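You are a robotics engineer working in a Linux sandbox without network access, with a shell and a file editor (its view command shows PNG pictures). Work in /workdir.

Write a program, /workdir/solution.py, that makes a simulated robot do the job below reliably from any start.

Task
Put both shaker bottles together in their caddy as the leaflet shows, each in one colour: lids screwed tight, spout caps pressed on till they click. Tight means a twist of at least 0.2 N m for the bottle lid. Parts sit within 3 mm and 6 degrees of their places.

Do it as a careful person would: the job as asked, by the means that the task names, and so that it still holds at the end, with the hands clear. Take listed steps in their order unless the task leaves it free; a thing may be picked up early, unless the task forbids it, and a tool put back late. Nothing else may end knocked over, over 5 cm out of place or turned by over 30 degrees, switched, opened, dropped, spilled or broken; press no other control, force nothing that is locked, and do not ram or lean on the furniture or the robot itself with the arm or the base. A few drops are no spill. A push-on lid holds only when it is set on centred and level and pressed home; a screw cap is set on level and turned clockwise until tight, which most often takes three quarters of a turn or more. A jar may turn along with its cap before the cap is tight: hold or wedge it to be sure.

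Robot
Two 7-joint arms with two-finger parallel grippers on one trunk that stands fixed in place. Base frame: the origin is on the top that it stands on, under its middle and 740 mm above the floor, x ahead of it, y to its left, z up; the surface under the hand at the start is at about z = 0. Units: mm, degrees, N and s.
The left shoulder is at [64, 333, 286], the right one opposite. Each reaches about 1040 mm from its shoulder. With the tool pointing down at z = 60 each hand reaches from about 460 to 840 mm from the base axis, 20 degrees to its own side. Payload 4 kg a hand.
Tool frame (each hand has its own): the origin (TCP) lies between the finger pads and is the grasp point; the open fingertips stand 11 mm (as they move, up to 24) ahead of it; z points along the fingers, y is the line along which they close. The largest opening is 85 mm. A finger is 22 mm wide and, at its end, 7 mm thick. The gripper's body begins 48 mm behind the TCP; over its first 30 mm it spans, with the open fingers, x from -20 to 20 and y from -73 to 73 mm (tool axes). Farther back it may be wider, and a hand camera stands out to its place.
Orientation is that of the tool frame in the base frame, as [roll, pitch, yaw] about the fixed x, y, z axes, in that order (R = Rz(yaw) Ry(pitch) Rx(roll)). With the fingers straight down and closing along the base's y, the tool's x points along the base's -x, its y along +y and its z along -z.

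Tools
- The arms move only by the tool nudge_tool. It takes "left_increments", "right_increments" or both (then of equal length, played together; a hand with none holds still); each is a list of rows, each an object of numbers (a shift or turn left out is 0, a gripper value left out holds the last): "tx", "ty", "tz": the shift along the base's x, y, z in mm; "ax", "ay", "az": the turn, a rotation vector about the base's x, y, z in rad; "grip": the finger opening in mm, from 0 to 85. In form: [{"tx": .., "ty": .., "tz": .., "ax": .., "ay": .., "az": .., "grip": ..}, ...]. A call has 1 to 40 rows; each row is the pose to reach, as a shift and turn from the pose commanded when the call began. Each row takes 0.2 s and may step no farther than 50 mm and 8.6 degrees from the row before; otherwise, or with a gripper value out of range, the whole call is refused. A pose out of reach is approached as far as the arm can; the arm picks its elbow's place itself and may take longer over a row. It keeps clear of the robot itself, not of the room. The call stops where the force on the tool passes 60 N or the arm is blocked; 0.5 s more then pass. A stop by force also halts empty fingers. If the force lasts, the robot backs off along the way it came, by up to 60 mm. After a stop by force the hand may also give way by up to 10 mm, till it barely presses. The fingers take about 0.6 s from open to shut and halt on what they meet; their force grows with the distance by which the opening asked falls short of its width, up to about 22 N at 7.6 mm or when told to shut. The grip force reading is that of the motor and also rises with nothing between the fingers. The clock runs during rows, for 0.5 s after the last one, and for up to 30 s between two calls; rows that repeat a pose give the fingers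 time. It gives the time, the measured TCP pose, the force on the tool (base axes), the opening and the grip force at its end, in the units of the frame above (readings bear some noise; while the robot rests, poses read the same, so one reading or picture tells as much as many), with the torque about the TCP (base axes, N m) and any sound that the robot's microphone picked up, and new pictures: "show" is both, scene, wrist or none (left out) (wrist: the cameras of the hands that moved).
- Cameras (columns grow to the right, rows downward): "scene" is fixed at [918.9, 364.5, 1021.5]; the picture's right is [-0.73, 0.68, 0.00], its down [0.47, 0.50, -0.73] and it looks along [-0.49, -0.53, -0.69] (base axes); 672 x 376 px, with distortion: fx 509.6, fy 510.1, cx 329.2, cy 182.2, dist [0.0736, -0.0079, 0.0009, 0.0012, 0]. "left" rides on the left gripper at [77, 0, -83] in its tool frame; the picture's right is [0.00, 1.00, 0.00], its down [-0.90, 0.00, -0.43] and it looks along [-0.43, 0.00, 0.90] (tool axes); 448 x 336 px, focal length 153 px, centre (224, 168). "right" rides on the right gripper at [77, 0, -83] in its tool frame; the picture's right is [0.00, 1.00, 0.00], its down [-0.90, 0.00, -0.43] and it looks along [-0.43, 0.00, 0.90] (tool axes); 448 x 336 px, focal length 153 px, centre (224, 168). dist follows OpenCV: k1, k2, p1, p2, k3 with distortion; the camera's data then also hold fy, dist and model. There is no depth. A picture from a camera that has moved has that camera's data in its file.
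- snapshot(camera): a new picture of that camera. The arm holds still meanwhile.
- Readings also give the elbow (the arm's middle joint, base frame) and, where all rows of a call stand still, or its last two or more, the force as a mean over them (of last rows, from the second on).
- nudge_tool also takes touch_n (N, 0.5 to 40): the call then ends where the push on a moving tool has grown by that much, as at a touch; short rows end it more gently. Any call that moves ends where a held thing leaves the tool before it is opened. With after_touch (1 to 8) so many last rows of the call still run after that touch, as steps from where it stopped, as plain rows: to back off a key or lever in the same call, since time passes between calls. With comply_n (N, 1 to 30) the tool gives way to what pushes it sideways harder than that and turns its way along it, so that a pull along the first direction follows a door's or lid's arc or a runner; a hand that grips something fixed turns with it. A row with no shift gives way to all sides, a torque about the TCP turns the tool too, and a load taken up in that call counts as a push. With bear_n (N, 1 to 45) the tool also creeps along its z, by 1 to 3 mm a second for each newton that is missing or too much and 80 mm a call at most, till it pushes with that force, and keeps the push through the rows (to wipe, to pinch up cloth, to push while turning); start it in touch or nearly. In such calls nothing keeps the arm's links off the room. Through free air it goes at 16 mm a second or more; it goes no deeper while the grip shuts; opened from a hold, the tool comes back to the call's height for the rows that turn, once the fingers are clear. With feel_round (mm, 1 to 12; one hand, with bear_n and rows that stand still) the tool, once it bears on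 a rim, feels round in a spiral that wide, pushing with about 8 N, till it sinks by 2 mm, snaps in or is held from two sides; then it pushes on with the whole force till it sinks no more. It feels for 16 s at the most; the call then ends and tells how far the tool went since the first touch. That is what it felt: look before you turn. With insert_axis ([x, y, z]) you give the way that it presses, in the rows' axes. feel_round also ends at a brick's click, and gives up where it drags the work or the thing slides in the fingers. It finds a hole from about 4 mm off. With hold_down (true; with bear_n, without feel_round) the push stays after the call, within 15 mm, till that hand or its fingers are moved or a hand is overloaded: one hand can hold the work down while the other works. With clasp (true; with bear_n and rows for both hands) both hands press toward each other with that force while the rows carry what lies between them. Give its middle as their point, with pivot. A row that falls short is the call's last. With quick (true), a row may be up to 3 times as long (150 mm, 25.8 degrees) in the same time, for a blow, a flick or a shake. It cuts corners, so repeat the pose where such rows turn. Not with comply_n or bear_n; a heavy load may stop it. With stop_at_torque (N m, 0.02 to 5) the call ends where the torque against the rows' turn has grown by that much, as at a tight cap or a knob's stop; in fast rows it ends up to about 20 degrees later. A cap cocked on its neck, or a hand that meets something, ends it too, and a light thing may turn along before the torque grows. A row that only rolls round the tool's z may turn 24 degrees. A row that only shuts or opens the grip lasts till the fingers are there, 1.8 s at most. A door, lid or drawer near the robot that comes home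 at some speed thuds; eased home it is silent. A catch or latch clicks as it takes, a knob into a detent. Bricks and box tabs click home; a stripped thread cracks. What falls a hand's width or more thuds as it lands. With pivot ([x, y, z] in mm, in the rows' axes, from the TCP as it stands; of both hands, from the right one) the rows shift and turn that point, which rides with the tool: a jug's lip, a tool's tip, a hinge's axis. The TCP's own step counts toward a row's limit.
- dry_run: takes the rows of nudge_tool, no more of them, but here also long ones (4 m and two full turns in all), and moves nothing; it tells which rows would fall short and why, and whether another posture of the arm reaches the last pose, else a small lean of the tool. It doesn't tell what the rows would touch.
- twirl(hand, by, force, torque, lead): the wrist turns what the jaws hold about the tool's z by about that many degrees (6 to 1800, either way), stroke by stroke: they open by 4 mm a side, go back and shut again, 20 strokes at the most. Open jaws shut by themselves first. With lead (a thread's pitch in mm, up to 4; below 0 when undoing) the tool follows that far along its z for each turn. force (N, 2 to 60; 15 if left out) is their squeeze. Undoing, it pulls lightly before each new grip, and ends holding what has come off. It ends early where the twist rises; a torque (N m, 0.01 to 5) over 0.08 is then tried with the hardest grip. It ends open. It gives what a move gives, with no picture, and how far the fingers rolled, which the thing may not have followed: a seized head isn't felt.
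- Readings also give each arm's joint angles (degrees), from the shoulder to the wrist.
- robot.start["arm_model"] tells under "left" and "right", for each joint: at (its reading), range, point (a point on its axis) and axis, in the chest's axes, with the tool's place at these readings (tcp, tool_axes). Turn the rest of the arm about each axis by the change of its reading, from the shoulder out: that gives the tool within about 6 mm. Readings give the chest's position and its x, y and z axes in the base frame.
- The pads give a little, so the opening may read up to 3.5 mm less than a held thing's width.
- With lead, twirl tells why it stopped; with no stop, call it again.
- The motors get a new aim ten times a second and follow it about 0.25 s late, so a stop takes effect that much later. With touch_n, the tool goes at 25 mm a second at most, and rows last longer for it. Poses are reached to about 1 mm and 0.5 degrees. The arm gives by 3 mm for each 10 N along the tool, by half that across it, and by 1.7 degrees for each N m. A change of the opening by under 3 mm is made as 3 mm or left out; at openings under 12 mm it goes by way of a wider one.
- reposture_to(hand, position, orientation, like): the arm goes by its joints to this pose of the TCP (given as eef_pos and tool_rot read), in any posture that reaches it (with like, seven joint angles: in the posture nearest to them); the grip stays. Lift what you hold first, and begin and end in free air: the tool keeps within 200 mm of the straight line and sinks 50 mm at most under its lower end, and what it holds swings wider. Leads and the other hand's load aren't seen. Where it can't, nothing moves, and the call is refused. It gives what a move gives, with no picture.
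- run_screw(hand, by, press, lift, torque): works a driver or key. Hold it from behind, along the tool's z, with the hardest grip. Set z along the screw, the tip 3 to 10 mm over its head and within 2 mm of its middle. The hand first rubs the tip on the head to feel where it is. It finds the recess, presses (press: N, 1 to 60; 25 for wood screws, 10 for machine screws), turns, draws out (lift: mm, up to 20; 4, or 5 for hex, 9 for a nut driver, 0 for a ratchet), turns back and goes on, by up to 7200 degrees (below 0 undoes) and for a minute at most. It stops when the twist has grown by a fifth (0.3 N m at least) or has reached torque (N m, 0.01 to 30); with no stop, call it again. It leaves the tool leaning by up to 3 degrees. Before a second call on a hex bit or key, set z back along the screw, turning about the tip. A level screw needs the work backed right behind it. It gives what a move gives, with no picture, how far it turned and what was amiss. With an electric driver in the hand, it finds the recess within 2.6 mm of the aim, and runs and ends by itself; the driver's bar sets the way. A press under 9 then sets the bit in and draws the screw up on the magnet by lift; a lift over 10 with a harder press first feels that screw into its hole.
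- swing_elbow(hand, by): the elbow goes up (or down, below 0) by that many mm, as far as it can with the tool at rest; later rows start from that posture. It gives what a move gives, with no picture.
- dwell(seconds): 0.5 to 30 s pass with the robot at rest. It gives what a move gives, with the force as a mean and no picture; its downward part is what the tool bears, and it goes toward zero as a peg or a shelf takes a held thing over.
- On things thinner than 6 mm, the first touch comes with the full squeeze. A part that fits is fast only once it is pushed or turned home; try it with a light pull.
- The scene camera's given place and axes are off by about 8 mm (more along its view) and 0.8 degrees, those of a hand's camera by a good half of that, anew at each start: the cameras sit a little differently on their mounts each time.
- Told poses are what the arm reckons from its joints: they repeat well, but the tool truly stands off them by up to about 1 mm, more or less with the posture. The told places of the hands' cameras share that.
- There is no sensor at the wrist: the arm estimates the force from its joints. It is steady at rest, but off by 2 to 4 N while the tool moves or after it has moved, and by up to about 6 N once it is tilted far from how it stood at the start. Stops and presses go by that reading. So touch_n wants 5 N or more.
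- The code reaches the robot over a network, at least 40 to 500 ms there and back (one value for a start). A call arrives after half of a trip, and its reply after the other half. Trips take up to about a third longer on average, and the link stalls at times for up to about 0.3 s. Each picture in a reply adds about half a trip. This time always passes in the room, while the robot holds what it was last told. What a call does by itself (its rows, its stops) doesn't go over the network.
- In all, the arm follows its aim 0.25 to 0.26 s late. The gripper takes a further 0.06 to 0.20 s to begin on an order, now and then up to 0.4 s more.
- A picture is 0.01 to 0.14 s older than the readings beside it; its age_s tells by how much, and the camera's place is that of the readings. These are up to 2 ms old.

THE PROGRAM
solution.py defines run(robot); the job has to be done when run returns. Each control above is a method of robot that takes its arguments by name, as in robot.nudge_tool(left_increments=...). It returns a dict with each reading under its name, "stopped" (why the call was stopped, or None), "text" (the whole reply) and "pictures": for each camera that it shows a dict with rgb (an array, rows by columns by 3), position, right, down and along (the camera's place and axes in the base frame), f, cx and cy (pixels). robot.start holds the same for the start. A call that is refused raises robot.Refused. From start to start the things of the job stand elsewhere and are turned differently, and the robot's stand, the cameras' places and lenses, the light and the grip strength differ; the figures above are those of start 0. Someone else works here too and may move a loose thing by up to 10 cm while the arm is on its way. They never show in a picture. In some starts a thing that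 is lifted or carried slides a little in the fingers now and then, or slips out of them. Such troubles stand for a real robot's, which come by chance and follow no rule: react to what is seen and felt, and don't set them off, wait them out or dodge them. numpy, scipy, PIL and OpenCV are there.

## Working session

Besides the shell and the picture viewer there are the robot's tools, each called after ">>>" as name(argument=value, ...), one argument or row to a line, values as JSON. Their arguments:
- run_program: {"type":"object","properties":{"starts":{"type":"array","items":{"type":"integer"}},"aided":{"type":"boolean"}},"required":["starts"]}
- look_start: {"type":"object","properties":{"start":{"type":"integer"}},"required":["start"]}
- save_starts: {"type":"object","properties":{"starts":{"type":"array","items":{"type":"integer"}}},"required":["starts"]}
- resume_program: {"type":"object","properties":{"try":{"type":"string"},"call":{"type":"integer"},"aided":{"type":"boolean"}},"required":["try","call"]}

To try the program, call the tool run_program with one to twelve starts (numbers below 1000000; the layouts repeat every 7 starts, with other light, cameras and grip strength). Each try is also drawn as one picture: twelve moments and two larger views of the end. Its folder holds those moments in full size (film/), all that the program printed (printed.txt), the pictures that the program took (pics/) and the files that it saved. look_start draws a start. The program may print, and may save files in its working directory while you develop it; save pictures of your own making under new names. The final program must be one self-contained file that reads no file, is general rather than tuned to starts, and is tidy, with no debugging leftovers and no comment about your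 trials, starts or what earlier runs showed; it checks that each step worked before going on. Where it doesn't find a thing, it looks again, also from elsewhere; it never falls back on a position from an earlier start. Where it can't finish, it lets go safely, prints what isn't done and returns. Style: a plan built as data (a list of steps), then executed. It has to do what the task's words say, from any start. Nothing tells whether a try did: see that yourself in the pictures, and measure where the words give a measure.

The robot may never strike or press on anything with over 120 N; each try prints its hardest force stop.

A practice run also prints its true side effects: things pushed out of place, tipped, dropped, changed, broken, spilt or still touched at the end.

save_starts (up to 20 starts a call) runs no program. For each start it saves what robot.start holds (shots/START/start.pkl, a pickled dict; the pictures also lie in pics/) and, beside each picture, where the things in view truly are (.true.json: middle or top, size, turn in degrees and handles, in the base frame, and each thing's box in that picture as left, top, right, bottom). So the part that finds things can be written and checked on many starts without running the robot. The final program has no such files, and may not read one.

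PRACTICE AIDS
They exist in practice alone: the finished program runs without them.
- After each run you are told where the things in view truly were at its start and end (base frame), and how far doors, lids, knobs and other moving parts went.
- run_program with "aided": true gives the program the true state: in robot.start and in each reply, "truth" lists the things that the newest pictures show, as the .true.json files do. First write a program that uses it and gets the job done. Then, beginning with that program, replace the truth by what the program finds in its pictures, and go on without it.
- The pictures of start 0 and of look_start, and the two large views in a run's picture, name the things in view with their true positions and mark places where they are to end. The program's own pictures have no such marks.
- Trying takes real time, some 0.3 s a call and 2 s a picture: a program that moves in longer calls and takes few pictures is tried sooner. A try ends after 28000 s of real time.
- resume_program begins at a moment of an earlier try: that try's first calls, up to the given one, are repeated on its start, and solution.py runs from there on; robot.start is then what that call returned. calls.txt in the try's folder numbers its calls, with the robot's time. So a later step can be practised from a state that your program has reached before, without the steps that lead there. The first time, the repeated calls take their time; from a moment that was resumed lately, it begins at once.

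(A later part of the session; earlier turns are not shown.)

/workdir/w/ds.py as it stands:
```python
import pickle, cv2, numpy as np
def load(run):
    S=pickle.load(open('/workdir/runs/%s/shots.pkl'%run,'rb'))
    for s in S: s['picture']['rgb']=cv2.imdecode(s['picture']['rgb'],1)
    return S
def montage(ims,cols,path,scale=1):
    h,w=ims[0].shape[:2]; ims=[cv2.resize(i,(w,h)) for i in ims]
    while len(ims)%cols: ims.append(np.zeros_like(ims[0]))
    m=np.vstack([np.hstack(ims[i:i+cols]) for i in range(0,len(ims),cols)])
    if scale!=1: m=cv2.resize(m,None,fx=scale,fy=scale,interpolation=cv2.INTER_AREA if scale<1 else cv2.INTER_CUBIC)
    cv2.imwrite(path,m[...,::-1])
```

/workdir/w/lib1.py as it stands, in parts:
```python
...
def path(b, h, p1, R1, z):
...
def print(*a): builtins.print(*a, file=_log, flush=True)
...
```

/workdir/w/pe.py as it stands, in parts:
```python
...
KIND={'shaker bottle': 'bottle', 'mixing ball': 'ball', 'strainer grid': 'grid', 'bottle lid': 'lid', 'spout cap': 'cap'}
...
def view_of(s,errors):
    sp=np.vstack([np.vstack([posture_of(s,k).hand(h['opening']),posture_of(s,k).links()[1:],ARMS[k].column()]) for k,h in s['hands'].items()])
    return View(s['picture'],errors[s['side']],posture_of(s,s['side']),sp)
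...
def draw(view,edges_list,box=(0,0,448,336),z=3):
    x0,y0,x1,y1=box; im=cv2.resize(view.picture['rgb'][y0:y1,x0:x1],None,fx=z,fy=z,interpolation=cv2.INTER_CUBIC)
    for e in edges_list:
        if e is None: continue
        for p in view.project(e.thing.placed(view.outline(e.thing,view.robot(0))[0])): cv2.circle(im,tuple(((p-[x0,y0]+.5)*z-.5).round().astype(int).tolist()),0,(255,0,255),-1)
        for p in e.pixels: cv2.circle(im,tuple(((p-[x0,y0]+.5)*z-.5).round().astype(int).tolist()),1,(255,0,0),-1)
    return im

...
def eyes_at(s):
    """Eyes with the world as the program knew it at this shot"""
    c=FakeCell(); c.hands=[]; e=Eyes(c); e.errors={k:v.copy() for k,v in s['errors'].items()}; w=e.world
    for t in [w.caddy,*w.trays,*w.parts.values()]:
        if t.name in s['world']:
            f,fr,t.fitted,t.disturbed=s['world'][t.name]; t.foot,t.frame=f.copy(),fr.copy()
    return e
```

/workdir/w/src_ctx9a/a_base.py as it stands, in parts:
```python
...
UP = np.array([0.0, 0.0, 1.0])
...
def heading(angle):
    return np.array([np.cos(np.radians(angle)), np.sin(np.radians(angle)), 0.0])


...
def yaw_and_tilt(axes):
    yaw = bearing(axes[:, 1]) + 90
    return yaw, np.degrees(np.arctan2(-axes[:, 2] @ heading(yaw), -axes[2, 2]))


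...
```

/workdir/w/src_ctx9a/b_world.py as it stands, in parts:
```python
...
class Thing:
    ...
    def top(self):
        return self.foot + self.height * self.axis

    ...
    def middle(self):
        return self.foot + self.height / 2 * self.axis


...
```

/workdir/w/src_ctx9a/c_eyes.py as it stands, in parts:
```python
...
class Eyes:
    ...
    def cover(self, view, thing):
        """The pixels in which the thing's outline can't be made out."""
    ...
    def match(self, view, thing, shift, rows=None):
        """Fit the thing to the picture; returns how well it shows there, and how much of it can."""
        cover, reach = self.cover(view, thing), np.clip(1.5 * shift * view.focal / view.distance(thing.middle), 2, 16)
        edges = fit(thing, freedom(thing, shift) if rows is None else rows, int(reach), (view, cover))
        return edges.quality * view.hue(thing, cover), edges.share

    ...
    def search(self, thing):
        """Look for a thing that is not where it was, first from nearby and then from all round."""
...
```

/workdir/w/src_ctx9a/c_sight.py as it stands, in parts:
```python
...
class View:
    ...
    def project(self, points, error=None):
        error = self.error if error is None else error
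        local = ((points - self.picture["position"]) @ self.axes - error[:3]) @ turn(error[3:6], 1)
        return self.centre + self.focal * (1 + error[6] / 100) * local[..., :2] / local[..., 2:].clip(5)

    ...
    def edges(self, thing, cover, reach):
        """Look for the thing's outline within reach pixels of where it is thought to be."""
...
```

```bash
cd /workdir; grep -n "STEP\|screw\|TROUBLE" runs/032_start83/log.txt | cut -c1-200; sed -n '/STEP 8 /,/screw/p' runs/032_start83/log.txt | cut -c1-220 | tail -32; grep -h " screw " runs/03[12]_*/log.txt | grep -v STEP | cut -c1-150 | head -60
```

```text
1:   0.0 #0 STEP 0 survey
65: 120.4 #55 STEP 1 install yellow bottle
98: 174.8 #81 STEP 2 install teal bottle
131: 213.8 #107 STEP 3 install ball for the yellow bottle
162: 247.7 #131 STEP 4 install ball for the teal bottle
193: 282.5 #155 STEP 5 install yellow grid
228: 324.5 #183 STEP 6 install teal grid
263: 370.5 #211 STEP 7 screw yellow lid
298: 413.7 #239 screw left (np.float64(260.0), np.float64(-85.0)) 30 [ 212.8 -294.8   66.7] turner 320 22
467: 625.5 #371 STEP 8 screw teal lid
503: 679.4 #400 TROUBLE no room for two hands at the teal bottle
507: 688.5 #403 STEP 8 screw teal lid
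508: 688.5 #403 screw right (np.float64(80.0), np.float64(-85.0)) -30 [ 188.4 -407.3   78.7] turner 230 -29
670: 887.2 #530 STEP 9 press yellow cap
721: 954.5 #572 STEP 10 press teal cap
773:1022.7 #615 STEP 11 withdraw
 648.2 #380 look teal lid 0.89 1.0 [ 0.7 -0.2  0. ]
 648.2 #380 LOOK True teal lid err [-0.  -0.6 -0.5] tilt 0/0.0 
 650.2 #381    . nud r 6 [163.5, 19.6, 61.3] [75. 15.] F [-0.2, -0.2, -0.1] w 82.5 q [ 72  38  -2 106   2  50   0]   
 650.2 #382 look teal lid 0.9 1.0 [-0.   0.1  0. ]
 650.2 #382 LOOK True teal lid err [-0.1 -0.4 -0.5] tilt 0/0.0 
 651.5 #383    . nud r 2 [163.5, 19.5, 61.7] [75. 15.] F [-0.1, -0.5, -0.7] w 82.5 q [ 72  38  -2 106   2  51   0]   
 654.5 #384    . nud r 12 [164.5, 19.4, 27.5] [75. 15.] F [-0.9, -0.8, 1.4] w 82.1 q [ 72  43  -2 107   2  46   0] {'touch_n': 6}  
 656.5 #385    . nud r 2 [164.5, 19.5, 27.8] [75. 15.] F [-0.8, -0.7, 1.4] w 59.6 q [ 72  42  -2 107   2  46   0]   
 657.8 #386    . nud r 3 [164.2, 19.2, 52.9] [75. 15.] F [-0.1, 0.1, -1.5] w 59.6 q [ 72  40  -2 106   2  50   0]   
 663.5 #387    . nud r 25 [165.8, -385.0, 214.1] [-30.  15.] F [2.0, 0.9, -0.8] w 59.6 q [ 15 -10  37 135   5  68 -12]   
 664.5 #388    . nud r 2 [166.3, -385.2, 215.3] [-30.  15.] F [1.5, 0.8, -0.7] w 59.6 q [ 15 -10  38 135   4  68 -10]   
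 664.5 #389 load teal lid [(np.float64(0.86), [0.1, 0.0, 0.8], np.float64(-0.0)), (np.float64(0.87), [-0.3, -0.1, 1.3], np.float64(-0.4)), (np.float64(0.87), [-0.4, -0.0, 1.1], np.float64(-0.5))]
 664.5 #389 look teal bottle 0.63 1.0 [ 1.  -0.7  0. ]
 664.5 #389 LOOK True teal bottle err [ 1.1 -0.3  0. ] tilt 0/0.0 | HELD teal lid err [-0.6  0.5 -0.7] tilt 0/0.4
 665.9 #390    . nud r 3 [193.1, -401.4, 215.1] [-30.  15.] F [-1.0, 1.3, -0.4] w 59.6 q [ 14  -5  41 131   2  67  -5]   
 667.6 #391    . nud r 5 [192.4, -400.8, 157.5] [-30.  15.] F [-0.3, 0.4, 1.6] w 59.6 q [ 11   5  44 138  -4  53   6]   
 668.6 #392    . nud r 2 [193.4, -401.3, 157.4] [-30.  15.] F [-0.5, 0.7, 0.8] w 59.6 q [ 11   6  44 138  -4  53   6]   
 670.6 #393    . nud r 8 [192.3, -400.4, 143.7] [-30.  15.] F [0.4, 0.5, 2.2] w 59.6 q [  9   8  44 140  -6  50   9] {'touch_n': 7.0} stopped in row 7 (right hand): the force on the tool changed by as much as was asked; 
 671.7 #394    . nud r 3 [192.7, -400.8, 143.8] [-30.  15.] F [0.3, 0.6, 2.0] w 59.6 q [  9   8  44 140  -6  50   9] {'touch_n': 7.0} stopped in row 2 (right hand): the force on the tool changed by as much as was asked; 
 671.7 #394 lower teal lid [0. 0. 0.] short -0.8
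 673.0 #395    . nud r 2 [192.7, -400.8, 143.7] [-30.  15.] F [0.8, 0.6, 1.1] w 72.2 q [  9   8  43 140  -6  50   9]   
 674.4 #396    . nud r 4 [192.6, -401.4, 198.5] [-30.  15.] F [0.6, -0.6, 0.0] w 72.2 q [ 13  -2  42 133   1  63  -2]   
 675.6 #397    . nud r 2 [192.7, -401.4, 198.5] [-30.  15.] F [0.5, -0.5, -0.2] w 84.7 q [ 13  -2  42 133   1  63  -2]   
 678.4 #398    . rep r 0 [158.5, -381.8, 199.0] [-30.  15.] F [0.5, -0.8, 1.5] w 84.7 q [-28  -6   1 137   0  64  -1]   
 679.4 #399    . nud r 2 [157.5, -381.1, 197.9] [-30.  15.] F [0.4, -0.9, 1.4] w 84.7 q [-28  -6   1 138   0  64  -1]   
 679.4 #400 look teal lid 0.91 0.66 [-0.3 -0.2  0. ]
 679.4 #400 LOOK True teal lid err [-0.2 -0.5 -0.5] tilt 0/0.0 
 679.4 #400 TROUBLE no room for two hands at the teal bottle
 684.8 #401    . rep r 0 [201.0, -543.8, 264.9] [-58.   8.] F [1.0, 0.4, -0.2] w 84.7 q [-41   2  16 114   0  72   0]   
 687.5 #402    . rep r 0 [93.0, -709.0, 339.4] [-85.  -0.] F [0.9, -0.1, -0.2] w 84.7 q [-83  10   3  90  -1  80   1]   
 688.5 #403    . nud r 2 [93.2, -709.0, 340.4] [-85.  -0.] F [0.3, -0.7, -0.2] w 84.7 q [-83  10   3  90   0  81   1]   
 688.5 #403 STEP 8 screw teal lid
 411.8 #240 screw right (np.float64(70.0), np.float64(-78.0)) -30 [ 199.5 -434.3   67.7] turner 250 -29
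 667.9 #403 screw left (np.float64(270.0), np.float64(-85.0)) 30 [ 209.5 -320.7   78.7] turner 310 22
 394.2 #249 screw left (np.float64(260.0), np.float64(-85.0)) 30 [ 214.5 -294.9   66.7] turner 320 22
 631.0 #401 screw right (np.float64(70.0), np.float64(-78.0)) -30 [ 186.9 -407.9   79.7] turner 250 -15
 809.4 #524 screw right (np.float64(70.0), np.float64(-78.0)) -30 [ 187.4 -408.2   79.7] turner 250 -15
 822.6 #532 screw right (np.float64(80.0), np.float64(-85.0)) -30 [ 188.7 -408.7   78.7] turner 50 29
 834.9 #540 screw right (np.float64(70.0), np.float64(-78.0)) -30 [ 187.4 -408.2   87.7] turner 250 -15
 847.6 #548 screw right (np.float64(80.0), np.float64(-85.0)) -30 [ 188.7 -408.7   78.7] turner 50 29
 483.1 #254 screw right (np.float64(70.0), np.float64(-78.0)) -30 [ 199.8 -436.    67.7] turner 250 -29
 748.1 #402 screw left (np.float64(270.0), np.float64(-85.0)) 30 [ 210.9 -321.8   78.7] turner 320 29
 377.2 #226 screw left (np.float64(260.0), np.float64(-85.0)) 30 [ 193.8 -334.1   66.7] turner 320 22
 618.1 #378 screw right (np.float64(80.0), np.float64(-78.0)) -30 [ 249.9 -429.    79.7] turner 260 -29
 418.8 #238 screw left (np.float64(260.0), np.float64(-85.0)) 30 [ 189.7 -294.8   66.7] turner 320 29
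 664.8 #387 screw right (np.float64(70.0), np.float64(-78.0)) -30 [ 201.4 -411.    79.7] turner 70 29
 393.5 #240 screw left (np.float64(-80.00000000000003), np.float64(-85.0)) 60 [ 202.1 -262.6   66.7] turner 340 22
 627.3 #385 screw right (np.float64(90.0), np.float64(-78.0)) -30 [ 225.9 -376.5   79.7] turner 270 -15
 445.2 #269 screw left (np.float64(260.0), np.float64(-85.0)) 30 [ 215.5 -292.6   66.7] turner 140 -22
 697.0 #417 screw right (np.float64(70.0), np.float64(-78.0)) -30 [ 189.1 -404.5   79.7] turner 240 -22
 419.3 #233 screw left (np.float64(270.0), np.float64(-78.0)) 30 [ 198.  -249.8   67.7] turner 150 -29
 695.3 #385 screw right (np.float64(80.0), np.float64(-85.0)) -30 [ 209.8 -364.4   78.7] turner 70 15
 446.8 #239 screw left (np.float64(270.0), np.float64(-85.0)) 30 [ 195.9 -267.4   66.7] turner 340 22
 707.1 #385 screw right (np.float64(70.0), np.float64(-78.0)) -30 [ 215.8 -379.3   79.7] turner 70 22
 460.6 #270 screw right (np.float64(70.0), np.float64(-78.0)) -30 [ 199.6 -435.2   67.7] turner 250 -29
 682.9 #419 screw left (np.float64(270.0), np.float64(-85.0)) 30 [ 208.7 -319.6   78.7] turner 310 22
 471.4 #307 screw left (np.float64(260.0), np.float64(-85.0)) 30 [ 194.5 -335.3   66.7] turner 320 22
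 705.4 #456 screw right (np.float64(90.0), np.float64(-78.0)) -30 [ 253.2 -430.1   79.7] turner 270 -29
 430.6 #260 screw right (np.float64(70.0), np.float64(-78.0)) -30 [ 198.1 -435.1   67.7] turner 250 -29
 680.5 #424 screw left (np.float64(270.0), np.float64(-85.0)) 30 [ 207.5 -317.8   78.7] turner 320 29
 453.6 #285 screw left (np.float64(260.0), np.float64(-85.0)) 30 [ 213.6 -294.8   66.7] turner 320 22
 696.1 #437 screw right (np.float64(90.0), np.float64(-85.0)) -30 [ 187.4 -405.7   78.7] turner 50 29
 421.6 #265 screw left (np.float64(260.0), np.float64(-85.0)) 30 [ 194.4 -334.8   66.7] turner 320 22
 655.1 #413 screw right (np.float64(80.0), np.float64(-78.0)) -30 [ 250.6 -428.5   79.7] turner 260 -29
 453.4 #230 screw left (np.float64(260.0), np.float64(-85.0)) 30 [ 194.  -334.    66.7] turner 320 22
 757.5 #392 screw right (np.float64(90.0), np.float64(-78.0)) -30 [ 253.3 -428.7   79.7] turner 270 -29
 536.0 #298 screw left (np.float64(260.0), np.float64(-85.0)) 30 [ 188.9 -294.9   66.7] turner 320 29
 811.0 #454 screw right (np.float64(70.0), np.float64(-78.0)) -30 [ 201.4 -408.4   79.7] turner 250 -29
 413.1 #255 screw left (np.float64(-80.00000000000003), np.float64(-85.0)) 60 [ 201.8 -260.8   66.7] turner 340 22
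 652.3 #404 screw right (np.float64(70.0), np.float64(-78.0)) 30 [ 222.5 -373.6   79.7] turner 70 22
 413.7 #239 screw left (np.float64(260.0), np.float64(-85.0)) 30 [ 212.8 -294.8   66.7] turner 320 22
 688.5 #403 screw right (np.float64(80.0), np.float64(-85.0)) -30 [ 188.4 -407.3   78.7] turner 230 -29
 440.1 #236 screw left (np.float64(270.0), np.float64(-78.0)) 30 [ 198.7 -250.    67.7] turner 330 29
 719.9 #392 screw right (np.float64(80.0), np.float64(-85.0)) -30 [ 210.9 -366.3   78.7] turner 70 15
 490.6 #264 screw left (np.float64(270.0), np.float64(-85.0)) 30 [ 196.4 -266.9   66.7] turner 340 22
 757.9 #413 screw right (np.float64(70.0), np.float64(-78.0)) -30 [ 216.1 -378.2   79.7] turner 250 -22
 465.1 #249 screw right (np.float64(70.0), np.float64(-78.0)) -30 [ 199.8 -434.8   67.7] turner 250 -29
 724.1 #404 screw left (np.float64(270.0), np.float64(-85.0)) 30 [ 208.5 -318.8   78.7] turner 310 22
 522.3 #300 screw left (np.float64(260.0), np.float64(-85.0)) 30 [ 195.2 -334.1   66.7] turner 320 22
 789.9 #448 screw right (np.float64(90.0), np.float64(-78.0)) -30 [ 254.9 -430.8   79.7] turner 270 -29
 396.1 #239 screw left (np.float64(260.0), np.float64(-85.0)) 30 [ 189.9 -294.2   66.7] turner 140 -29
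 636.0 #387 screw right (np.float64(70.0), np.float64(-78.0)) -30 [ 201.2 -407.3   79.7] turner 70 29
 405.2 #248 screw left (np.float64(-80.00000000000003), np.float64(-85.0)) 60 [ 201.6 -262.2   66.7] turner 340 22
 643.1 #397 screw right (np.float64(90.0), np.float64(-78.0)) -30 [ 226.1 -376.3   79.7] turner 270 -15
```

```bash
cd /workdir; cat w/pe.py; cat w/ck.py; cat w/x7.py; cat res.sh; cat sub.py
```

```text
import sys, time
from ds import *
src=''.join(open('/workdir/src/%s.py'%n).read() for n in ('a_base','b_world','c_sight','c_eyes'))
exec(compile(src,'sol','exec'))
from scipy.optimize import least_squares
np.set_printoptions(precision=2, suppress=True, linewidth=190)
START=pickle.load(open('/workdir/shots/0/start.pkl','rb')); ARMS={k:Arm(START,k) for k in SIDES}
KIND={'shaker bottle': 'bottle', 'mixing ball': 'ball', 'strainer grid': 'grid', 'bottle lid': 'lid', 'spout cap': 'cap'}
def note(*a):
    if '-v' in sys.argv: print(*a)
def posture_of(s,k): h=s['hands'][k]; return replace(ARMS[k].forward(h['joints']),place=h['place'],axes=h['axes'])
def view_of(s,errors):
    sp=np.vstack([np.vstack([posture_of(s,k).hand(h['opening']),posture_of(s,k).links()[1:],ARMS[k].column()]) for k,h in s['hands'].items()])
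    return View(s['picture'],errors[s['side']],posture_of(s,s['side']),sp)
def truth_things(s,view):
    out=[]
    for t in s['truth'] or []:
        if 'size' not in t: continue
        n=t['name']; c=np.array(t['centre'],float)
        if n=='bottle caddy': th=Caddy('caddy'); th.foot=c*[1,1,0]; th.frame=turn(UP,t['yaw'])
        elif 'tray' in n: th=Tray('lid tray' if 'lid' in n else 'bottle tray',np.array(t['size'][:2])/2); th.foot=c*[1,1,0]; th.frame=turn(UP,t['yaw'])
        elif n in KIND:
            k=KIND[n]; col='teal' if t['size'][0] in (58,46,60) else 'yellow'
            if k=='cap':
                px=view.project(c[None]); col='teal' if sample(view.tones['teal'],px)[0]>sample(view.tones['yellow'],px)[0] else 'yellow'
            th=Part(k,col); th.foot=np.r_[c[:2], c[2]-th.height/2 if t['tilt']>1 else t['foot_top_z'][0]]; th.tilt=t['tilt'] if k!='ball' else 0
        else: continue
        out.append(th)
    for th in out:
        if th.kind=='bottle' and abs(th.foot[2]-10)<1.5:
            th.fitted=True
            for g in out:
                if g.kind=='grid' and np.linalg.norm(g.foot-th.top+14*UP)<5: g.fitted=True; th.hollows=[g.hollows[0]+(th.height-14)*UP]
        if th.kind=='ball': th.name+=str(id(th))
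    return out
def cover_for(view,thing,things,robot=True):
    d=lambda t: np.linalg.norm(t.middle-view.eye)
    others=[t for t in things if t is not thing and isinstance(t,Part) and t.kind!='ball' and (d(t)<d(thing) or t.colour==thing.colour and thing.kind!='ball' or not isinstance(thing,Part))]
    return view.silhouette(others)|view.robot(400*robot)
def draw(view,edges_list,box=(0,0,448,336),z=3):
    x0,y0,x1,y1=box; im=cv2.resize(view.picture['rgb'][y0:y1,x0:x1],None,fx=z,fy=z,interpolation=cv2.INTER_CUBIC)
    for e in edges_list:
        if e is None: continue
        for p in view.project(e.thing.placed(view.outline(e.thing,view.robot(0))[0])): cv2.circle(im,tuple(((p-[x0,y0]+.5)*z-.5).round().astype(int).tolist()),0,(255,0,255),-1)
        for p in e.pixels: cv2.circle(im,tuple(((p-[x0,y0]+.5)*z-.5).round().astype(int).tolist()),1,(255,0,0),-1)
    return im

class FakeCell:
    def __init__(s): s.world=World(ARMS)
def compare(world,T,what=None):
    out=[]
    for th in what or [world.caddy,*world.trays,*world.parts.values()]:
        if th.foot is None: out.append('%s MISSING'%th.name); continue
        c=[t for t in T if t.kind==th.kind and (t.name==th.name or th.kind=='ball')]
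        if not c: continue
        t=min(c,key=lambda t:np.linalg.norm(t.foot-th.foot)); d=th.foot-t.foot
        out.append('%s%s %.1f,%.1f'%(th.kind[:3],(th.colour or ' ')[0],*d[:2])+(' y%.1f'%(wrap(th.yaw-t.yaw) if th.kind=='caddy' else wrap(2*(th.yaw-t.yaw))/2) if not th.colour else ''))
    return ' | '.join(out)
def eyes_at(s):
    """Eyes with the world as the program knew it at this shot"""
    c=FakeCell(); c.hands=[]; e=Eyes(c); e.errors={k:v.copy() for k,v in s['errors'].items()}; w=e.world
    for t in [w.caddy,*w.trays,*w.parts.values()]:
        if t.name in s['world']:
            f,fr,t.fitted,t.disturbed=s['world'][t.name]; t.foot,t.frame=f.copy(),fr.copy()
    return e
"""load a checkpoint offline: cell=ck(run, step)"""
import sys, pickle, io, time
import numpy as np
src=''.join(open('/workdir/src/%s.py'%n).read() for n in ('a_base','b_world','c_sight','c_eyes','d_motion','e_skills'))
exec(compile(src,'sol','exec'))
np.set_printoptions(precision=1, suppress=True, linewidth=190)
def note(*a):
    if '-v' in sys.argv: print(*a)
G=globals()
def set_pose(cell,side,posture,opening=85):
    cell.state[side+'_eef_pos']=posture.place.tolist(); cell.state[side+'_tool_rot']=Rotation.from_matrix(posture.axes).as_euler('xyz',degrees=True).tolist()
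    cell.state[side+'_joint angles']=posture.joints.tolist(); cell.state[side+'_gripper_width']=opening
def ck(run,step):
    class U(pickle.Unpickler):
        def persistent_load(self,n): return None if n=='robot' else {} if n=='state' else G[n]
    cell,_,_=U(open('/workdir/runs/%s/step%02d.bin'%(run,step),'rb')).load()
    for h in cell.hands: set_pose(cell,h.side,cell.rest(h))
    return cell
"""replay measure_load against the truth"""
from pe import *
import glob, os, pe, types
from multiprocessing import Pool
exec('class Trouble(Exception): pass',pe.__dict__) if not hasattr(pe,'Trouble') else None
def one(run):
    S=load(run); out=[]; errs=[]
    for s in S:
        h=s['hands'][s['side']]
        if not h['load'] or not s['truth'] or 'stays' not in s['tag']: continue
        e=eyes_at(s); v=view_of(s,e.errors); kind,col,foot,axis=h['load']; p=e.world.parts[kind,col]
        hand=types.SimpleNamespace(load=(p,foot,axis),place=h['place'],axes=h['axes'])
        nominal=h['place']+h['axes']@(foot+axis*p.height/2)
        ts=[t for t in s['truth'] if KIND.get(t['name'])==kind and 'size' in t]
        if not ts: continue
        t=min(ts,key=lambda t:np.linalg.norm(t['centre']-nominal)); c=np.array(t['centre'])
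        if np.linalg.norm(c-nominal)>60: continue
        log=[]; pe.note=lambda *a: log.append(a)
        try: e.measure_load(hand,v); r=''
        except Trouble: r='ASKEW'
        err=p.middle-c; errs.append(np.linalg.norm(err))
        if np.linalg.norm(c-nominal)>4 or np.linalg.norm(err)>3.5 or r:
            hd=heading(yaw_and_tilt(h['axes'])[0])
            out.append('%s #%d %s tool tilt %.0f slide(out,z) %.1f %.1f tilt %s | err %s %.1f %s %s'%(run,s['call'],p,yaw_and_tilt(h['axes'])[1],(c-nominal)@hd,(c-nominal)[2],t['tilt'],err.round(1),np.degrees(np.arccos(p.axis[2].clip(-1,1))),r,[float(f[0]) for f in log[0][2]]))
    return out,errs
if __name__=='__main__':
    runs=[os.path.basename(d) for p in sys.argv[1:] for d in sorted(glob.glob('../runs/'+p))]; E=[]
    for r,e in Pool(2).imap(one,runs):
        E+=e
        if r: print('\n'.join(r),flush=True)
    print(len(E),np.percentile(E,[50,90,99]))
# usage: sh res.sh RUN STEP [eyes]
cd /workdir; sh mk.sh "$3"; python - $1 $2 <<'PY'
import sys, zlib, base64
d=open('runs/%s/step%02d.bin'%(sys.argv[1],int(sys.argv[2])),'rb').read()
open('solution.py','a').write('\nRESUME = %r\n'%base64.b64encode(zlib.compress(d)))
PY
grep "STEP $2 " runs/$1/log.txt
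def sub(f, a, b):
    s=open(f).read(); assert s.count(a)==1, (f,s.count(a),a); open(f,'w').write(s.replace(a,b))
A,B,S,C,D,E=['/workdir/src/%s.py'%n for n in ('a_base','b_world','c_sight','c_eyes','d_motion','e_skills')]
```

```bash
cd /workdir; cat > w/y1.py <<'E'
import re,glob,numpy as np,sys
rows={}
for d in sorted(glob.glob('/workdir/runs/03[012]_*')):
    L=open(d+'/log.txt').read().split('\n'); yaw=None; seen=set(); step=None
    for i,l in enumerate(L):
        if ' STEP ' in l: step=l
        m=re.search(r' \. (nud|rep) (\w) \d+ \[.*?\] \[\s*(-?[\d.]+)\s+(-?[\d.]+)\s*\]',l)
        if m: yaw=float(m[3]); tilt=float(m[4]); side=m[2]
        m=re.search(r'LOOK True (.*?) err \[(.*?)\].*HELD (.*?) err \[(.*?)\]',l)
        if m and (step,m[3]) not in seen:
            seen.add((step,m[3]))
            a=np.array(m[2].split(),float); b=np.array(m[4].split(),float)
            nxt=next((x for x in L[i:] if ' lower ' in x),'')
            sh=float(nxt.split()[-1]) if nxt else 99
            c,s=np.cos(np.radians(yaw)),np.sin(np.radians(yaw))
            R=np.array([[c,s],[-s,c]])
            rows.setdefault(m[3],[]).append((d[-11:],side,yaw,tilt,*(R@a[:2]),*(R@b[:2]),b[2],sh))
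for k,v in rows.items():
    A=np.array([r[2:] for r in v])
    print(k,len(v),'target',A[:,2:4].mean(0).round(2),A[:,2:4].std(0).round(2),'held',A[:,4:7].mean(0).round(2),A[:,4:7].std(0).round(2),'rel',(A[:,2:4]-A[:,4:6]).mean(0).round(2),(A[:,2:4]-A[:,4:6]).std(0).round(2),'miss',(A[:,-1]>3.5).sum())
    if 'grid' in k:
        for r in v: print('   ',r[0],r[1],np.round(r[2:],1).tolist(), 'rel', np.round(np.array(r[4:6])-r[6:8],1))
E
python w/y1.py
```

```text
yellow bottle 35 target [0.24 0.26] [0.62 0.4 ] held [-0.28 -0.09 -0.85] [0.68 0.46 0.46] rel [0.52 0.34] [0.7  0.51] miss 2
teal bottle 36 target [-0.03  0.09] [0.71 0.45] held [ 0.02 -0.14  0.58] [0.75 0.5  4.22] rel [-0.05  0.23] [0.67 0.62] miss 4
ball for the yellow bottle 34 target [ 0.4  -0.01] [0.62 0.41] held [-0.04 -0.03 -0.27] [0.76 0.32 0.47] rel [0.44 0.02] [0.85 0.41] miss 0
ball for the teal bottle 34 target [0.25 0.04] [0.57 0.47] held [ 0.19 -0.   -0.16] [0.88 0.4  0.59] rel [0.06 0.04] [0.86 0.47] miss 0
yellow grid 34 target [0.38 0.01] [0.59 0.38] held [-0.73  0.04 -0.  ] [0.55 0.45 0.84] rel [ 1.12 -0.03] [0.77 0.56] miss 7
    030_start46 l [-30.0, 8.0, -0.4, -0.2, -1.0, -0.0, 0.0, -0.4] rel [ 0.6 -0.2]
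    030_start49 l [-75.0, 0.0, 1.5, 0.2, -0.5, -0.5, 0.5, 0.1] rel [2.  0.7]
    030_start53 l [-30.0, 8.0, -0.9, 0.3, -2.0, 0.3, -0.2, -0.3] rel [ 1.2 -0. ]
    030_start55 l [-75.0, 0.0, -0.0, -0.1, -0.7, 0.1, -0.2, -0.5] rel [ 0.7 -0.2]
    030_start57 l [270.0, -1.0, -0.1, -0.2, 0.2, -0.5, 0.5, -0.3] rel [-0.3  0.3]
    030_start59 r [-15.0, 22.0, 1.0, -0.3, -1.7, 0.6, -0.0, -0.1] rel [ 2.7 -0.8]
    030_start60 l [-30.0, 8.0, 0.5, -0.3, -1.2, 0.0, -0.4, 12.9] rel [ 1.7 -0.3]
    030_start61 l [-75.0, -0.0, 0.3, 0.2, -0.3, -0.6, -0.2, -0.2] rel [0.5 0.8]
    030_start62 l [-75.0, -0.0, 1.5, 0.1, -0.1, -0.2, -0.4, -0.2] rel [1.6 0.3]
    030_start63 l [-75.0, -0.0, 0.3, 0.0, -1.5, -0.9, 0.6, -0.2] rel [1.8 1. ]
    031_start58 r [-30.0, 8.0, 0.1, -0.5, -0.9, 0.1, 0.3, -0.3] rel [ 0.9 -0.6]
    031_start62 l [-75.0, -0.0, 0.8, 0.1, -0.1, 0.7, -0.6, 0.0] rel [ 0.9 -0.5]
    031_start65 r [-30.0, 8.0, 1.0, 0.1, -0.2, 0.9, -0.5, -0.3] rel [ 1.2 -0.8]
    031_start66 r [-0.0, 22.0, 0.5, -0.2, -0.9, 0.0, 0.3, 0.0] rel [ 1.4 -0.2]
    031_start67 l [-30.0, 8.0, 0.5, -0.1, -0.9, 0.8, -0.8, -0.5] rel [ 1.4 -0.9]
    031_start68 l [-75.0, -1.0, 0.2, 0.0, -0.8, -0.3, -0.3, 0.1] rel [1.  0.3]
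    031_start69 l [-75.0, 0.0, 0.1, -0.7, -0.4, 0.2, -0.7, -0.1] rel [ 0.5 -0.9]
    031_start70 l [-75.0, -0.0, 0.0, -0.6, 0.2, 0.0, 4.3, 5.7] rel [-0.2 -0.7]
    031_start71 l [-45.0, 8.0, 0.5, -0.4, -0.8, 0.1, 0.6, -0.1] rel [ 1.3 -0.4]
    031_start72 r [-30.0, 7.0, 0.6, -0.1, -0.7, -0.0, -0.3, 0.0] rel [ 1.3 -0.1]
    031_start73 r [-0.0, 22.0, 0.4, 0.1, 0.0, 0.1, 0.6, 0.8] rel [0.4 0. ]
    031_start79 r [-30.0, 8.0, 0.2, 0.1, -0.9, 0.6, -0.2, -0.2] rel [ 1.1 -0.5]
    032_start62 l [-75.0, 0.0, 0.4, -0.3, -0.3, -0.2, -0.1, 0.1] rel [ 0.7 -0.1]
    032_start73 r [0.0, 22.0, 0.5, 0.1, -1.3, -0.3, -0.1, 12.9] rel [1.8 0.4]
    032_start80 r [-0.0, 22.0, 0.1, 0.1, -0.3, 0.0, -0.1, 4.3] rel [0.4 0.1]
    032_start81 l [-30.0, 8.0, 1.6, -0.6, -1.6, 0.4, -0.1, 13.5] rel [ 3.2 -1. ]
    032_start82 l [-75.0, 0.0, -0.4, 0.4, -0.8, 0.4, -0.1, -0.3] rel [ 0.4 -0. ]
    032_start83 l [-75.0, -0.0, -0.0, -0.4, -1.0, -1.0, -0.5, 0.1] rel [1.  0.6]
    032_start84 l [-75.0, 0.0, 0.1, 1.0, -1.0, 0.9, -0.3, -0.0] rel [1.1 0.1]
    032_start85 l [-45.0, 8.0, 1.2, 0.8, -1.2, -0.4, 0.2, 13.9] rel [2.4 1.1]
    032_start86 r [-30.0, 8.0, -0.4, -0.0, -0.2, -0.1, -0.7, -0.1] rel [-0.3  0.1]
    032_start87 r [0.0, 14.0, 1.4, 0.3, -0.2, 0.0, -0.5, 13.2] rel [1.6 0.3]
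    032_start88 l [-30.0, 8.0, -0.3, 0.6, -1.4, 0.1, -0.5, -0.3] rel [1.  0.5]
    032_start89 l [-75.0, -0.0, 0.3, 0.5, -0.6, -0.2, -0.1, -0.3] rel [0.9 0.7]
teal grid 34 target [0.11 0.1 ] [0.53 0.45] held [-0.78  0.07 -0.39] [0.6 0.4 1.2] rel [0.89 0.04] [0.52 0.57] miss 0
    030_start46 r [-30.0, 8.0, -1.2, -0.1, -2.5, -0.5, -0.5, -0.4] rel [1.3 0.4]
    030_start49 l [255.0, -8.0, 0.9, -0.3, -0.5, -0.5, -6.6, -4.0] rel [1.4 0.3]
    030_start53 r [-30.0, 8.0, -0.3, 1.0, -0.6, 0.1, 0.2, -0.1] rel [0.3 0.9]
    030_start55 r [-30.0, 15.0, 0.5, 0.5, -0.5, 0.1, -0.3, -0.2] rel [1.1 0.4]
    030_start57 r [-15.0, 8.0, 0.1, 0.1, -1.4, -0.1, -0.1, 0.1] rel [1.5 0.2]
    030_start59 r [-30.0, 0.0, 0.2, 0.5, -1.1, -0.1, -0.7, -0.6] rel [1.3 0.5]
    030_start60 r [-30.0, 9.0, -0.0, 0.8, -0.5, -0.1, 0.5, 0.1] rel [0.5 0.9]
    030_start61 r [-15.0, 8.0, -0.0, 0.5, 0.3, -0.1, 0.3, 0.0] rel [-0.4  0.6]
    030_start62 r [-30.0, 15.0, 0.1, 0.2, -0.8, -0.4, -0.4, -0.1] rel [1.  0.5]
    030_start63 l [255.0, -8.0, 0.9, -0.5, -0.3, -0.1, -0.4, -0.1] rel [ 1.1 -0.4]
    031_start58 r [-0.0, 15.0, 0.5, -0.8, -1.0, 0.2, -0.3, -0.4] rel [ 1.5 -1. ]
    031_start62 r [-30.0, 15.0, -0.1, -0.8, -0.8, -0.6, -1.2, -0.6] rel [ 0.7 -0.2]
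    031_start65 r [-0.0, 15.0, 0.6, 0.2, -0.9, 0.6, -0.2, 1.7] rel [ 1.5 -0.4]
    031_start66 r [-30.0, -0.0, -0.2, -0.4, -1.2, -0.3, 0.2, -0.5] rel [ 1.  -0.1]
    031_start67 r [-30.0, 8.0, 1.5, 0.0, 0.2, 0.0, 0.0, -0.1] rel [1.3 0. ]
    031_start68 r [-15.0, 8.0, 0.5, -0.1, -0.7, -0.3, 0.3, -0.0] rel [1.3 0.2]
    031_start69 r [-30.0, 15.0, 0.4, 0.9, -1.5, 0.6, -0.8, -1.0] rel [1.9 0.3]
    031_start70 l [240.0, -8.0, -0.1, -0.1, -0.6, -0.2, -1.9, -1.9] rel [0.5 0.2]
    031_start71 r [-15.0, 8.0, -0.2, -0.6, -1.0, 0.3, 0.4, 0.1] rel [ 0.8 -0.8]
    031_start72 r [0.0, 14.0, 0.0, -0.3, -1.1, 0.4, 0.1, -0.1] rel [ 1.1 -0.7]
    031_start73 r [-30.0, 0.0, 0.4, -0.1, -0.1, 0.3, -0.7, -0.4] rel [ 0.6 -0.4]
    031_start79 r [-0.0, 15.0, -0.1, -0.2, -1.6, 0.2, 0.3, -0.2] rel [ 1.5 -0.4]
    032_start62 r [-30.0, 15.0, 0.2, 0.1, -0.7, 0.0, -0.6, -1.1] rel [0.9 0.1]
    032_start73 r [-30.0, -0.0, -0.1, 0.6, -0.6, -0.2, 0.1, -0.3] rel [0.4 0.8]
    032_start80 r [-30.0, 0.0, -0.2, 0.5, -0.3, -0.1, 0.1, -0.1] rel [0.1 0.6]
    032_start81 r [-30.0, 8.0, 0.3, 0.5, 0.3, 0.3, 0.4, -0.0] rel [-0.   0.2]
    032_start82 r [-15.0, 8.0, -0.0, 0.5, -0.6, 0.0, 0.0, -0.2] rel [0.6 0.5]
    032_start83 r [-30.0, 15.0, -0.1, 0.3, -1.8, -0.5, -0.2, -0.3] rel [1.7 0.7]
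    032_start84 l [255.0, -8.0, -0.7, 0.4, -1.1, 0.3, 0.3, -0.0] rel [0.4 0.1]
    032_start85 r [-15.0, 8.0, 0.3, 0.3, -1.0, -0.3, 0.2, 0.2] rel [1.3 0.6]
    032_start86 r [-0.0, 15.0, -0.4, -0.4, -0.8, 0.5, -0.5, -0.2] rel [ 0.4 -0.9]
    032_start87 r [-30.0, -0.0, 1.1, 0.1, 0.3, 0.7, -1.0, -0.5] rel [ 0.8 -0.7]
    032_start88 r [-30.0, 8.0, -0.9, 0.2, -1.1, 1.2, 0.2, -0.3] rel [ 0.2 -1. ]
    032_start89 r [-15.0, 9.0, 0.0, -0.1, -0.8, 0.6, -0.4, -0.2] rel [ 0.8 -0.7]
yellow lid 34 target [ 0.29 -0.03] [0.61 0.42] held [-0.48  0.1  -0.6 ] [0.44 0.39 0.44] rel [ 0.77 -0.14] [0.61 0.49] miss 0
teal lid 34 target [0.22 0.08] [0.78 0.5 ] held [-0.46  0.01 -0.73] [0.78 0.49 0.59] rel [0.69 0.07] [0.73 0.47] miss 0
yellow cap 34 target [0.13 0.04] [0.61 0.4 ] held [-0.4   0.12 -0.2 ] [0.52 0.53 0.41] rel [ 0.53 -0.07] [0.55 0.4 ] miss 0
teal cap 34 target [0.33 0.05] [0.56 0.46] held [-0.27  0.12 -0.29] [0.64 0.39 0.35] rel [ 0.61 -0.07] [0.49 0.43] miss 0
```

```bash
cd /workdir; cat > w/y2.py <<'E'
"""fit grids in near pick views with variants of the model"""
from pe import *
import glob, os, pe
from multiprocessing import Pool
def one(run):
    S=load(run); out=[]
    for s in S:
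        h=s['hands'][s['side']]
        if h['load'] or not s['truth'] or 'stays' not in s['tag'] or 'fetch' not in s['tag']: continue
        e=eyes_at(s); v=view_of(s,e.errors)
        ps=[p for p in e.world.parts.values() if not p.fitted]
        p=min(ps,key=lambda p:np.linalg.norm((p.middle-h['place'])[:2]))
        if not p.upright or p.disturbed: continue
        ts=[t for t in s['truth'] if KIND.get(t['name'])==p.kind and 'size' in t]
        if not ts: continue
        t=min(ts,key=lambda t:np.linalg.norm(t['centre']-p.middle)); c=np.array(t['centre'])
        if np.linalg.norm(c-p.middle)>6: continue
        q,_=e.match(v,p,4)
        yaw=yaw_and_tilt(h['axes'])[0]; d=p.middle-c
        out.append((p.name, h['place'][2]-p.top[2]<50, d@heading(yaw), d@heading(yaw+90), q))
    return out
if __name__=='__main__':
    runs=[os.path.basename(d) for p in sys.argv[1:] for d in sorted(glob.glob('../runs/'+p))]; E={}
    for r in Pool(2).imap(one,runs):
        for x in r: E.setdefault(x[:2],[]).append(x[2:])
    for k in sorted(E): print(k,len(E[k]),np.mean(E[k],0),np.std(E[k],0))
E
cd w; nproc; time python y2.py '032_*' '031_*'
```

```text
2
('ball for the teal bottle', np.False_) 24 [ 0.77 -0.08  0.53] [1.82 1.13 0.11]
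('ball for the teal bottle', np.True_) 25 [ 0.47 -0.06  0.69] [0.97 0.47 0.12]
('ball for the yellow bottle', np.False_) 24 [ 0.36 -0.26  0.54] [1.38 1.61 0.1 ]
('ball for the yellow bottle', np.True_) 27 [ 0.23 -0.01  0.66] [1.05 0.55 0.11]
('teal bottle', np.False_) 25 [0.42 0.09 0.8 ] [0.76 0.37 0.07]
('teal bottle', np.True_) 25 [0.49 0.12 0.78] [0.74 0.31 0.06]
('teal cap', np.False_) 26 [0.04 0.21 0.82] [0.74 0.55 0.05]
('teal cap', np.True_) 26 [-0.11  0.06  0.85] [0.69 0.58 0.04]
('teal grid', np.False_) 24 [-0.4  -0.15  0.88] [0.47 0.42 0.03]
('teal grid', np.True_) 24 [-0.34 -0.14  0.8 ] [0.43 0.47 0.06]
('teal lid', np.False_) 25 [0.1  0.15 0.91] [0.49 0.46 0.03]
('teal lid', np.True_) 24 [0.16 0.11 0.91] [0.54 0.46 0.02]
('yellow bottle', np.False_) 27 [-0.61  0.12  0.7 ] [0.64 0.47 0.08]
('yellow bottle', np.True_) 26 [-0.47  0.15  0.67] [0.8  0.45 0.08]
('yellow cap', np.False_) 25 [-0.11  0.19  0.88] [0.37 0.43 0.07]
('yellow cap', np.True_) 24 [-0.11  0.28  0.89] [0.36 0.36 0.08]
('yellow grid', np.False_) 27 [-0.57  0.03  0.84] [0.71 0.52 0.06]
('yellow grid', np.True_) 24 [-0.9  -0.    0.75] [0.67 0.5  0.08]
('yellow lid', np.False_) 24 [-0.38  0.25  0.88] [0.42 0.62 0.05]
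('yellow lid', np.True_) 24 [-0.26  0.21  0.91] [0.51 0.56 0.03]
real	0m10.312s
user	0m18.714s
sys	0m0.679s
```

```bash
cd /workdir/w; cat > y3.py <<'E'
from pe import *
ims=[]
for run in ['032_start81','032_start87','032_start85','032_start73']:
    S=load(run); row=[]
    for s in S:
        h=s['hands'][s['side']]
        if not s['truth'] or 'stays' not in s['tag']: continue
        e=eyes_at(s); v=view_of(s,e.errors); p=e.world.parts['grid','yellow']
        if h['load'] and h['load'][:2]==('grid','yellow'):
            if len(row)>1: continue
            p.foot=h['place']+h['axes']@h['load'][2]
        elif not(not h['load'] and not p.fitted and np.linalg.norm((p.middle-h['place'])[:2])<20 and h['place'][2]-p.top[2]<50): continue
        ts=[t for t in s['truth'] if KIND.get(t['name'])==p.kind and 'size' in t]
        t=min(ts,key=lambda t:np.linalg.norm(t['centre']-p.middle))
        if np.linalg.norm(t['centre']-p.middle)>8: continue
        print(t); p.foot=np.array(t['centre'])-p.height/2*UP
        c=v.project(p.middle[None])[0].astype(int); box=(c[0]-40,c[1]-40,c[0]+40,c[1]+40)
        ed=v.edges(p,e.cover(v,p),2)
        row.append(draw(v,[ed],box,6))
    ims.append(np.vstack(row[:2]))
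cv2.imwrite('y3.png',np.hstack(ims)[...,::-1])
E
python y3.py
```

```text
{'name': 'strainer grid', 'centre': [232.0, 29.0, 17.0], 'size': [39.0, 39.0, 25.0], 'yaw': 87.0, 'tilt': 0, 'foot_top_z': [4.0, 29.0]}
{'name': 'strainer grid', 'centre': [191.0, -304.0, 184.0], 'size': [39.0, 39.0, 25.0], 'yaw': 72.0, 'tilt': 0, 'foot_top_z': [171.0, 196.0]}
{'name': 'strainer grid', 'centre': [265.0, -1.0, 17.0], 'size': [39.0, 39.0, 25.0], 'yaw': 103.0, 'tilt': 0, 'foot_top_z': [4.0, 29.0]}
{'name': 'strainer grid', 'centre': [165.0, -344.0, 184.0], 'size': [39.0, 39.0, 25.0], 'yaw': 43.0, 'tilt': 0, 'foot_top_z': [171.0, 196.0]}
{'name': 'strainer grid', 'centre': [217.0, 38.0, 17.0], 'size': [39.0, 39.0, 25.0], 'yaw': 91.0, 'tilt': 0, 'foot_top_z': [4.0, 29.0]}
{'name': 'strainer grid', 'centre': [186.0, -264.0, 184.0], 'size': [39.0, 39.0, 25.0], 'yaw': 76.0, 'tilt': 1, 'foot_top_z': [171.0, 197.0]}
{'name': 'strainer grid', 'centre': [218.0, 40.0, 17.0], 'size': [39.0, 39.0, 25.0], 'yaw': 103.0, 'tilt': 0, 'foot_top_z': [4.0, 29.0]}
{'name': 'strainer grid', 'centre': [164.0, -342.0, 184.0], 'size': [39.0, 39.0, 25.0], 'yaw': 28.0, 'tilt': 0, 'foot_top_z': [172.0, 197.0]}
```

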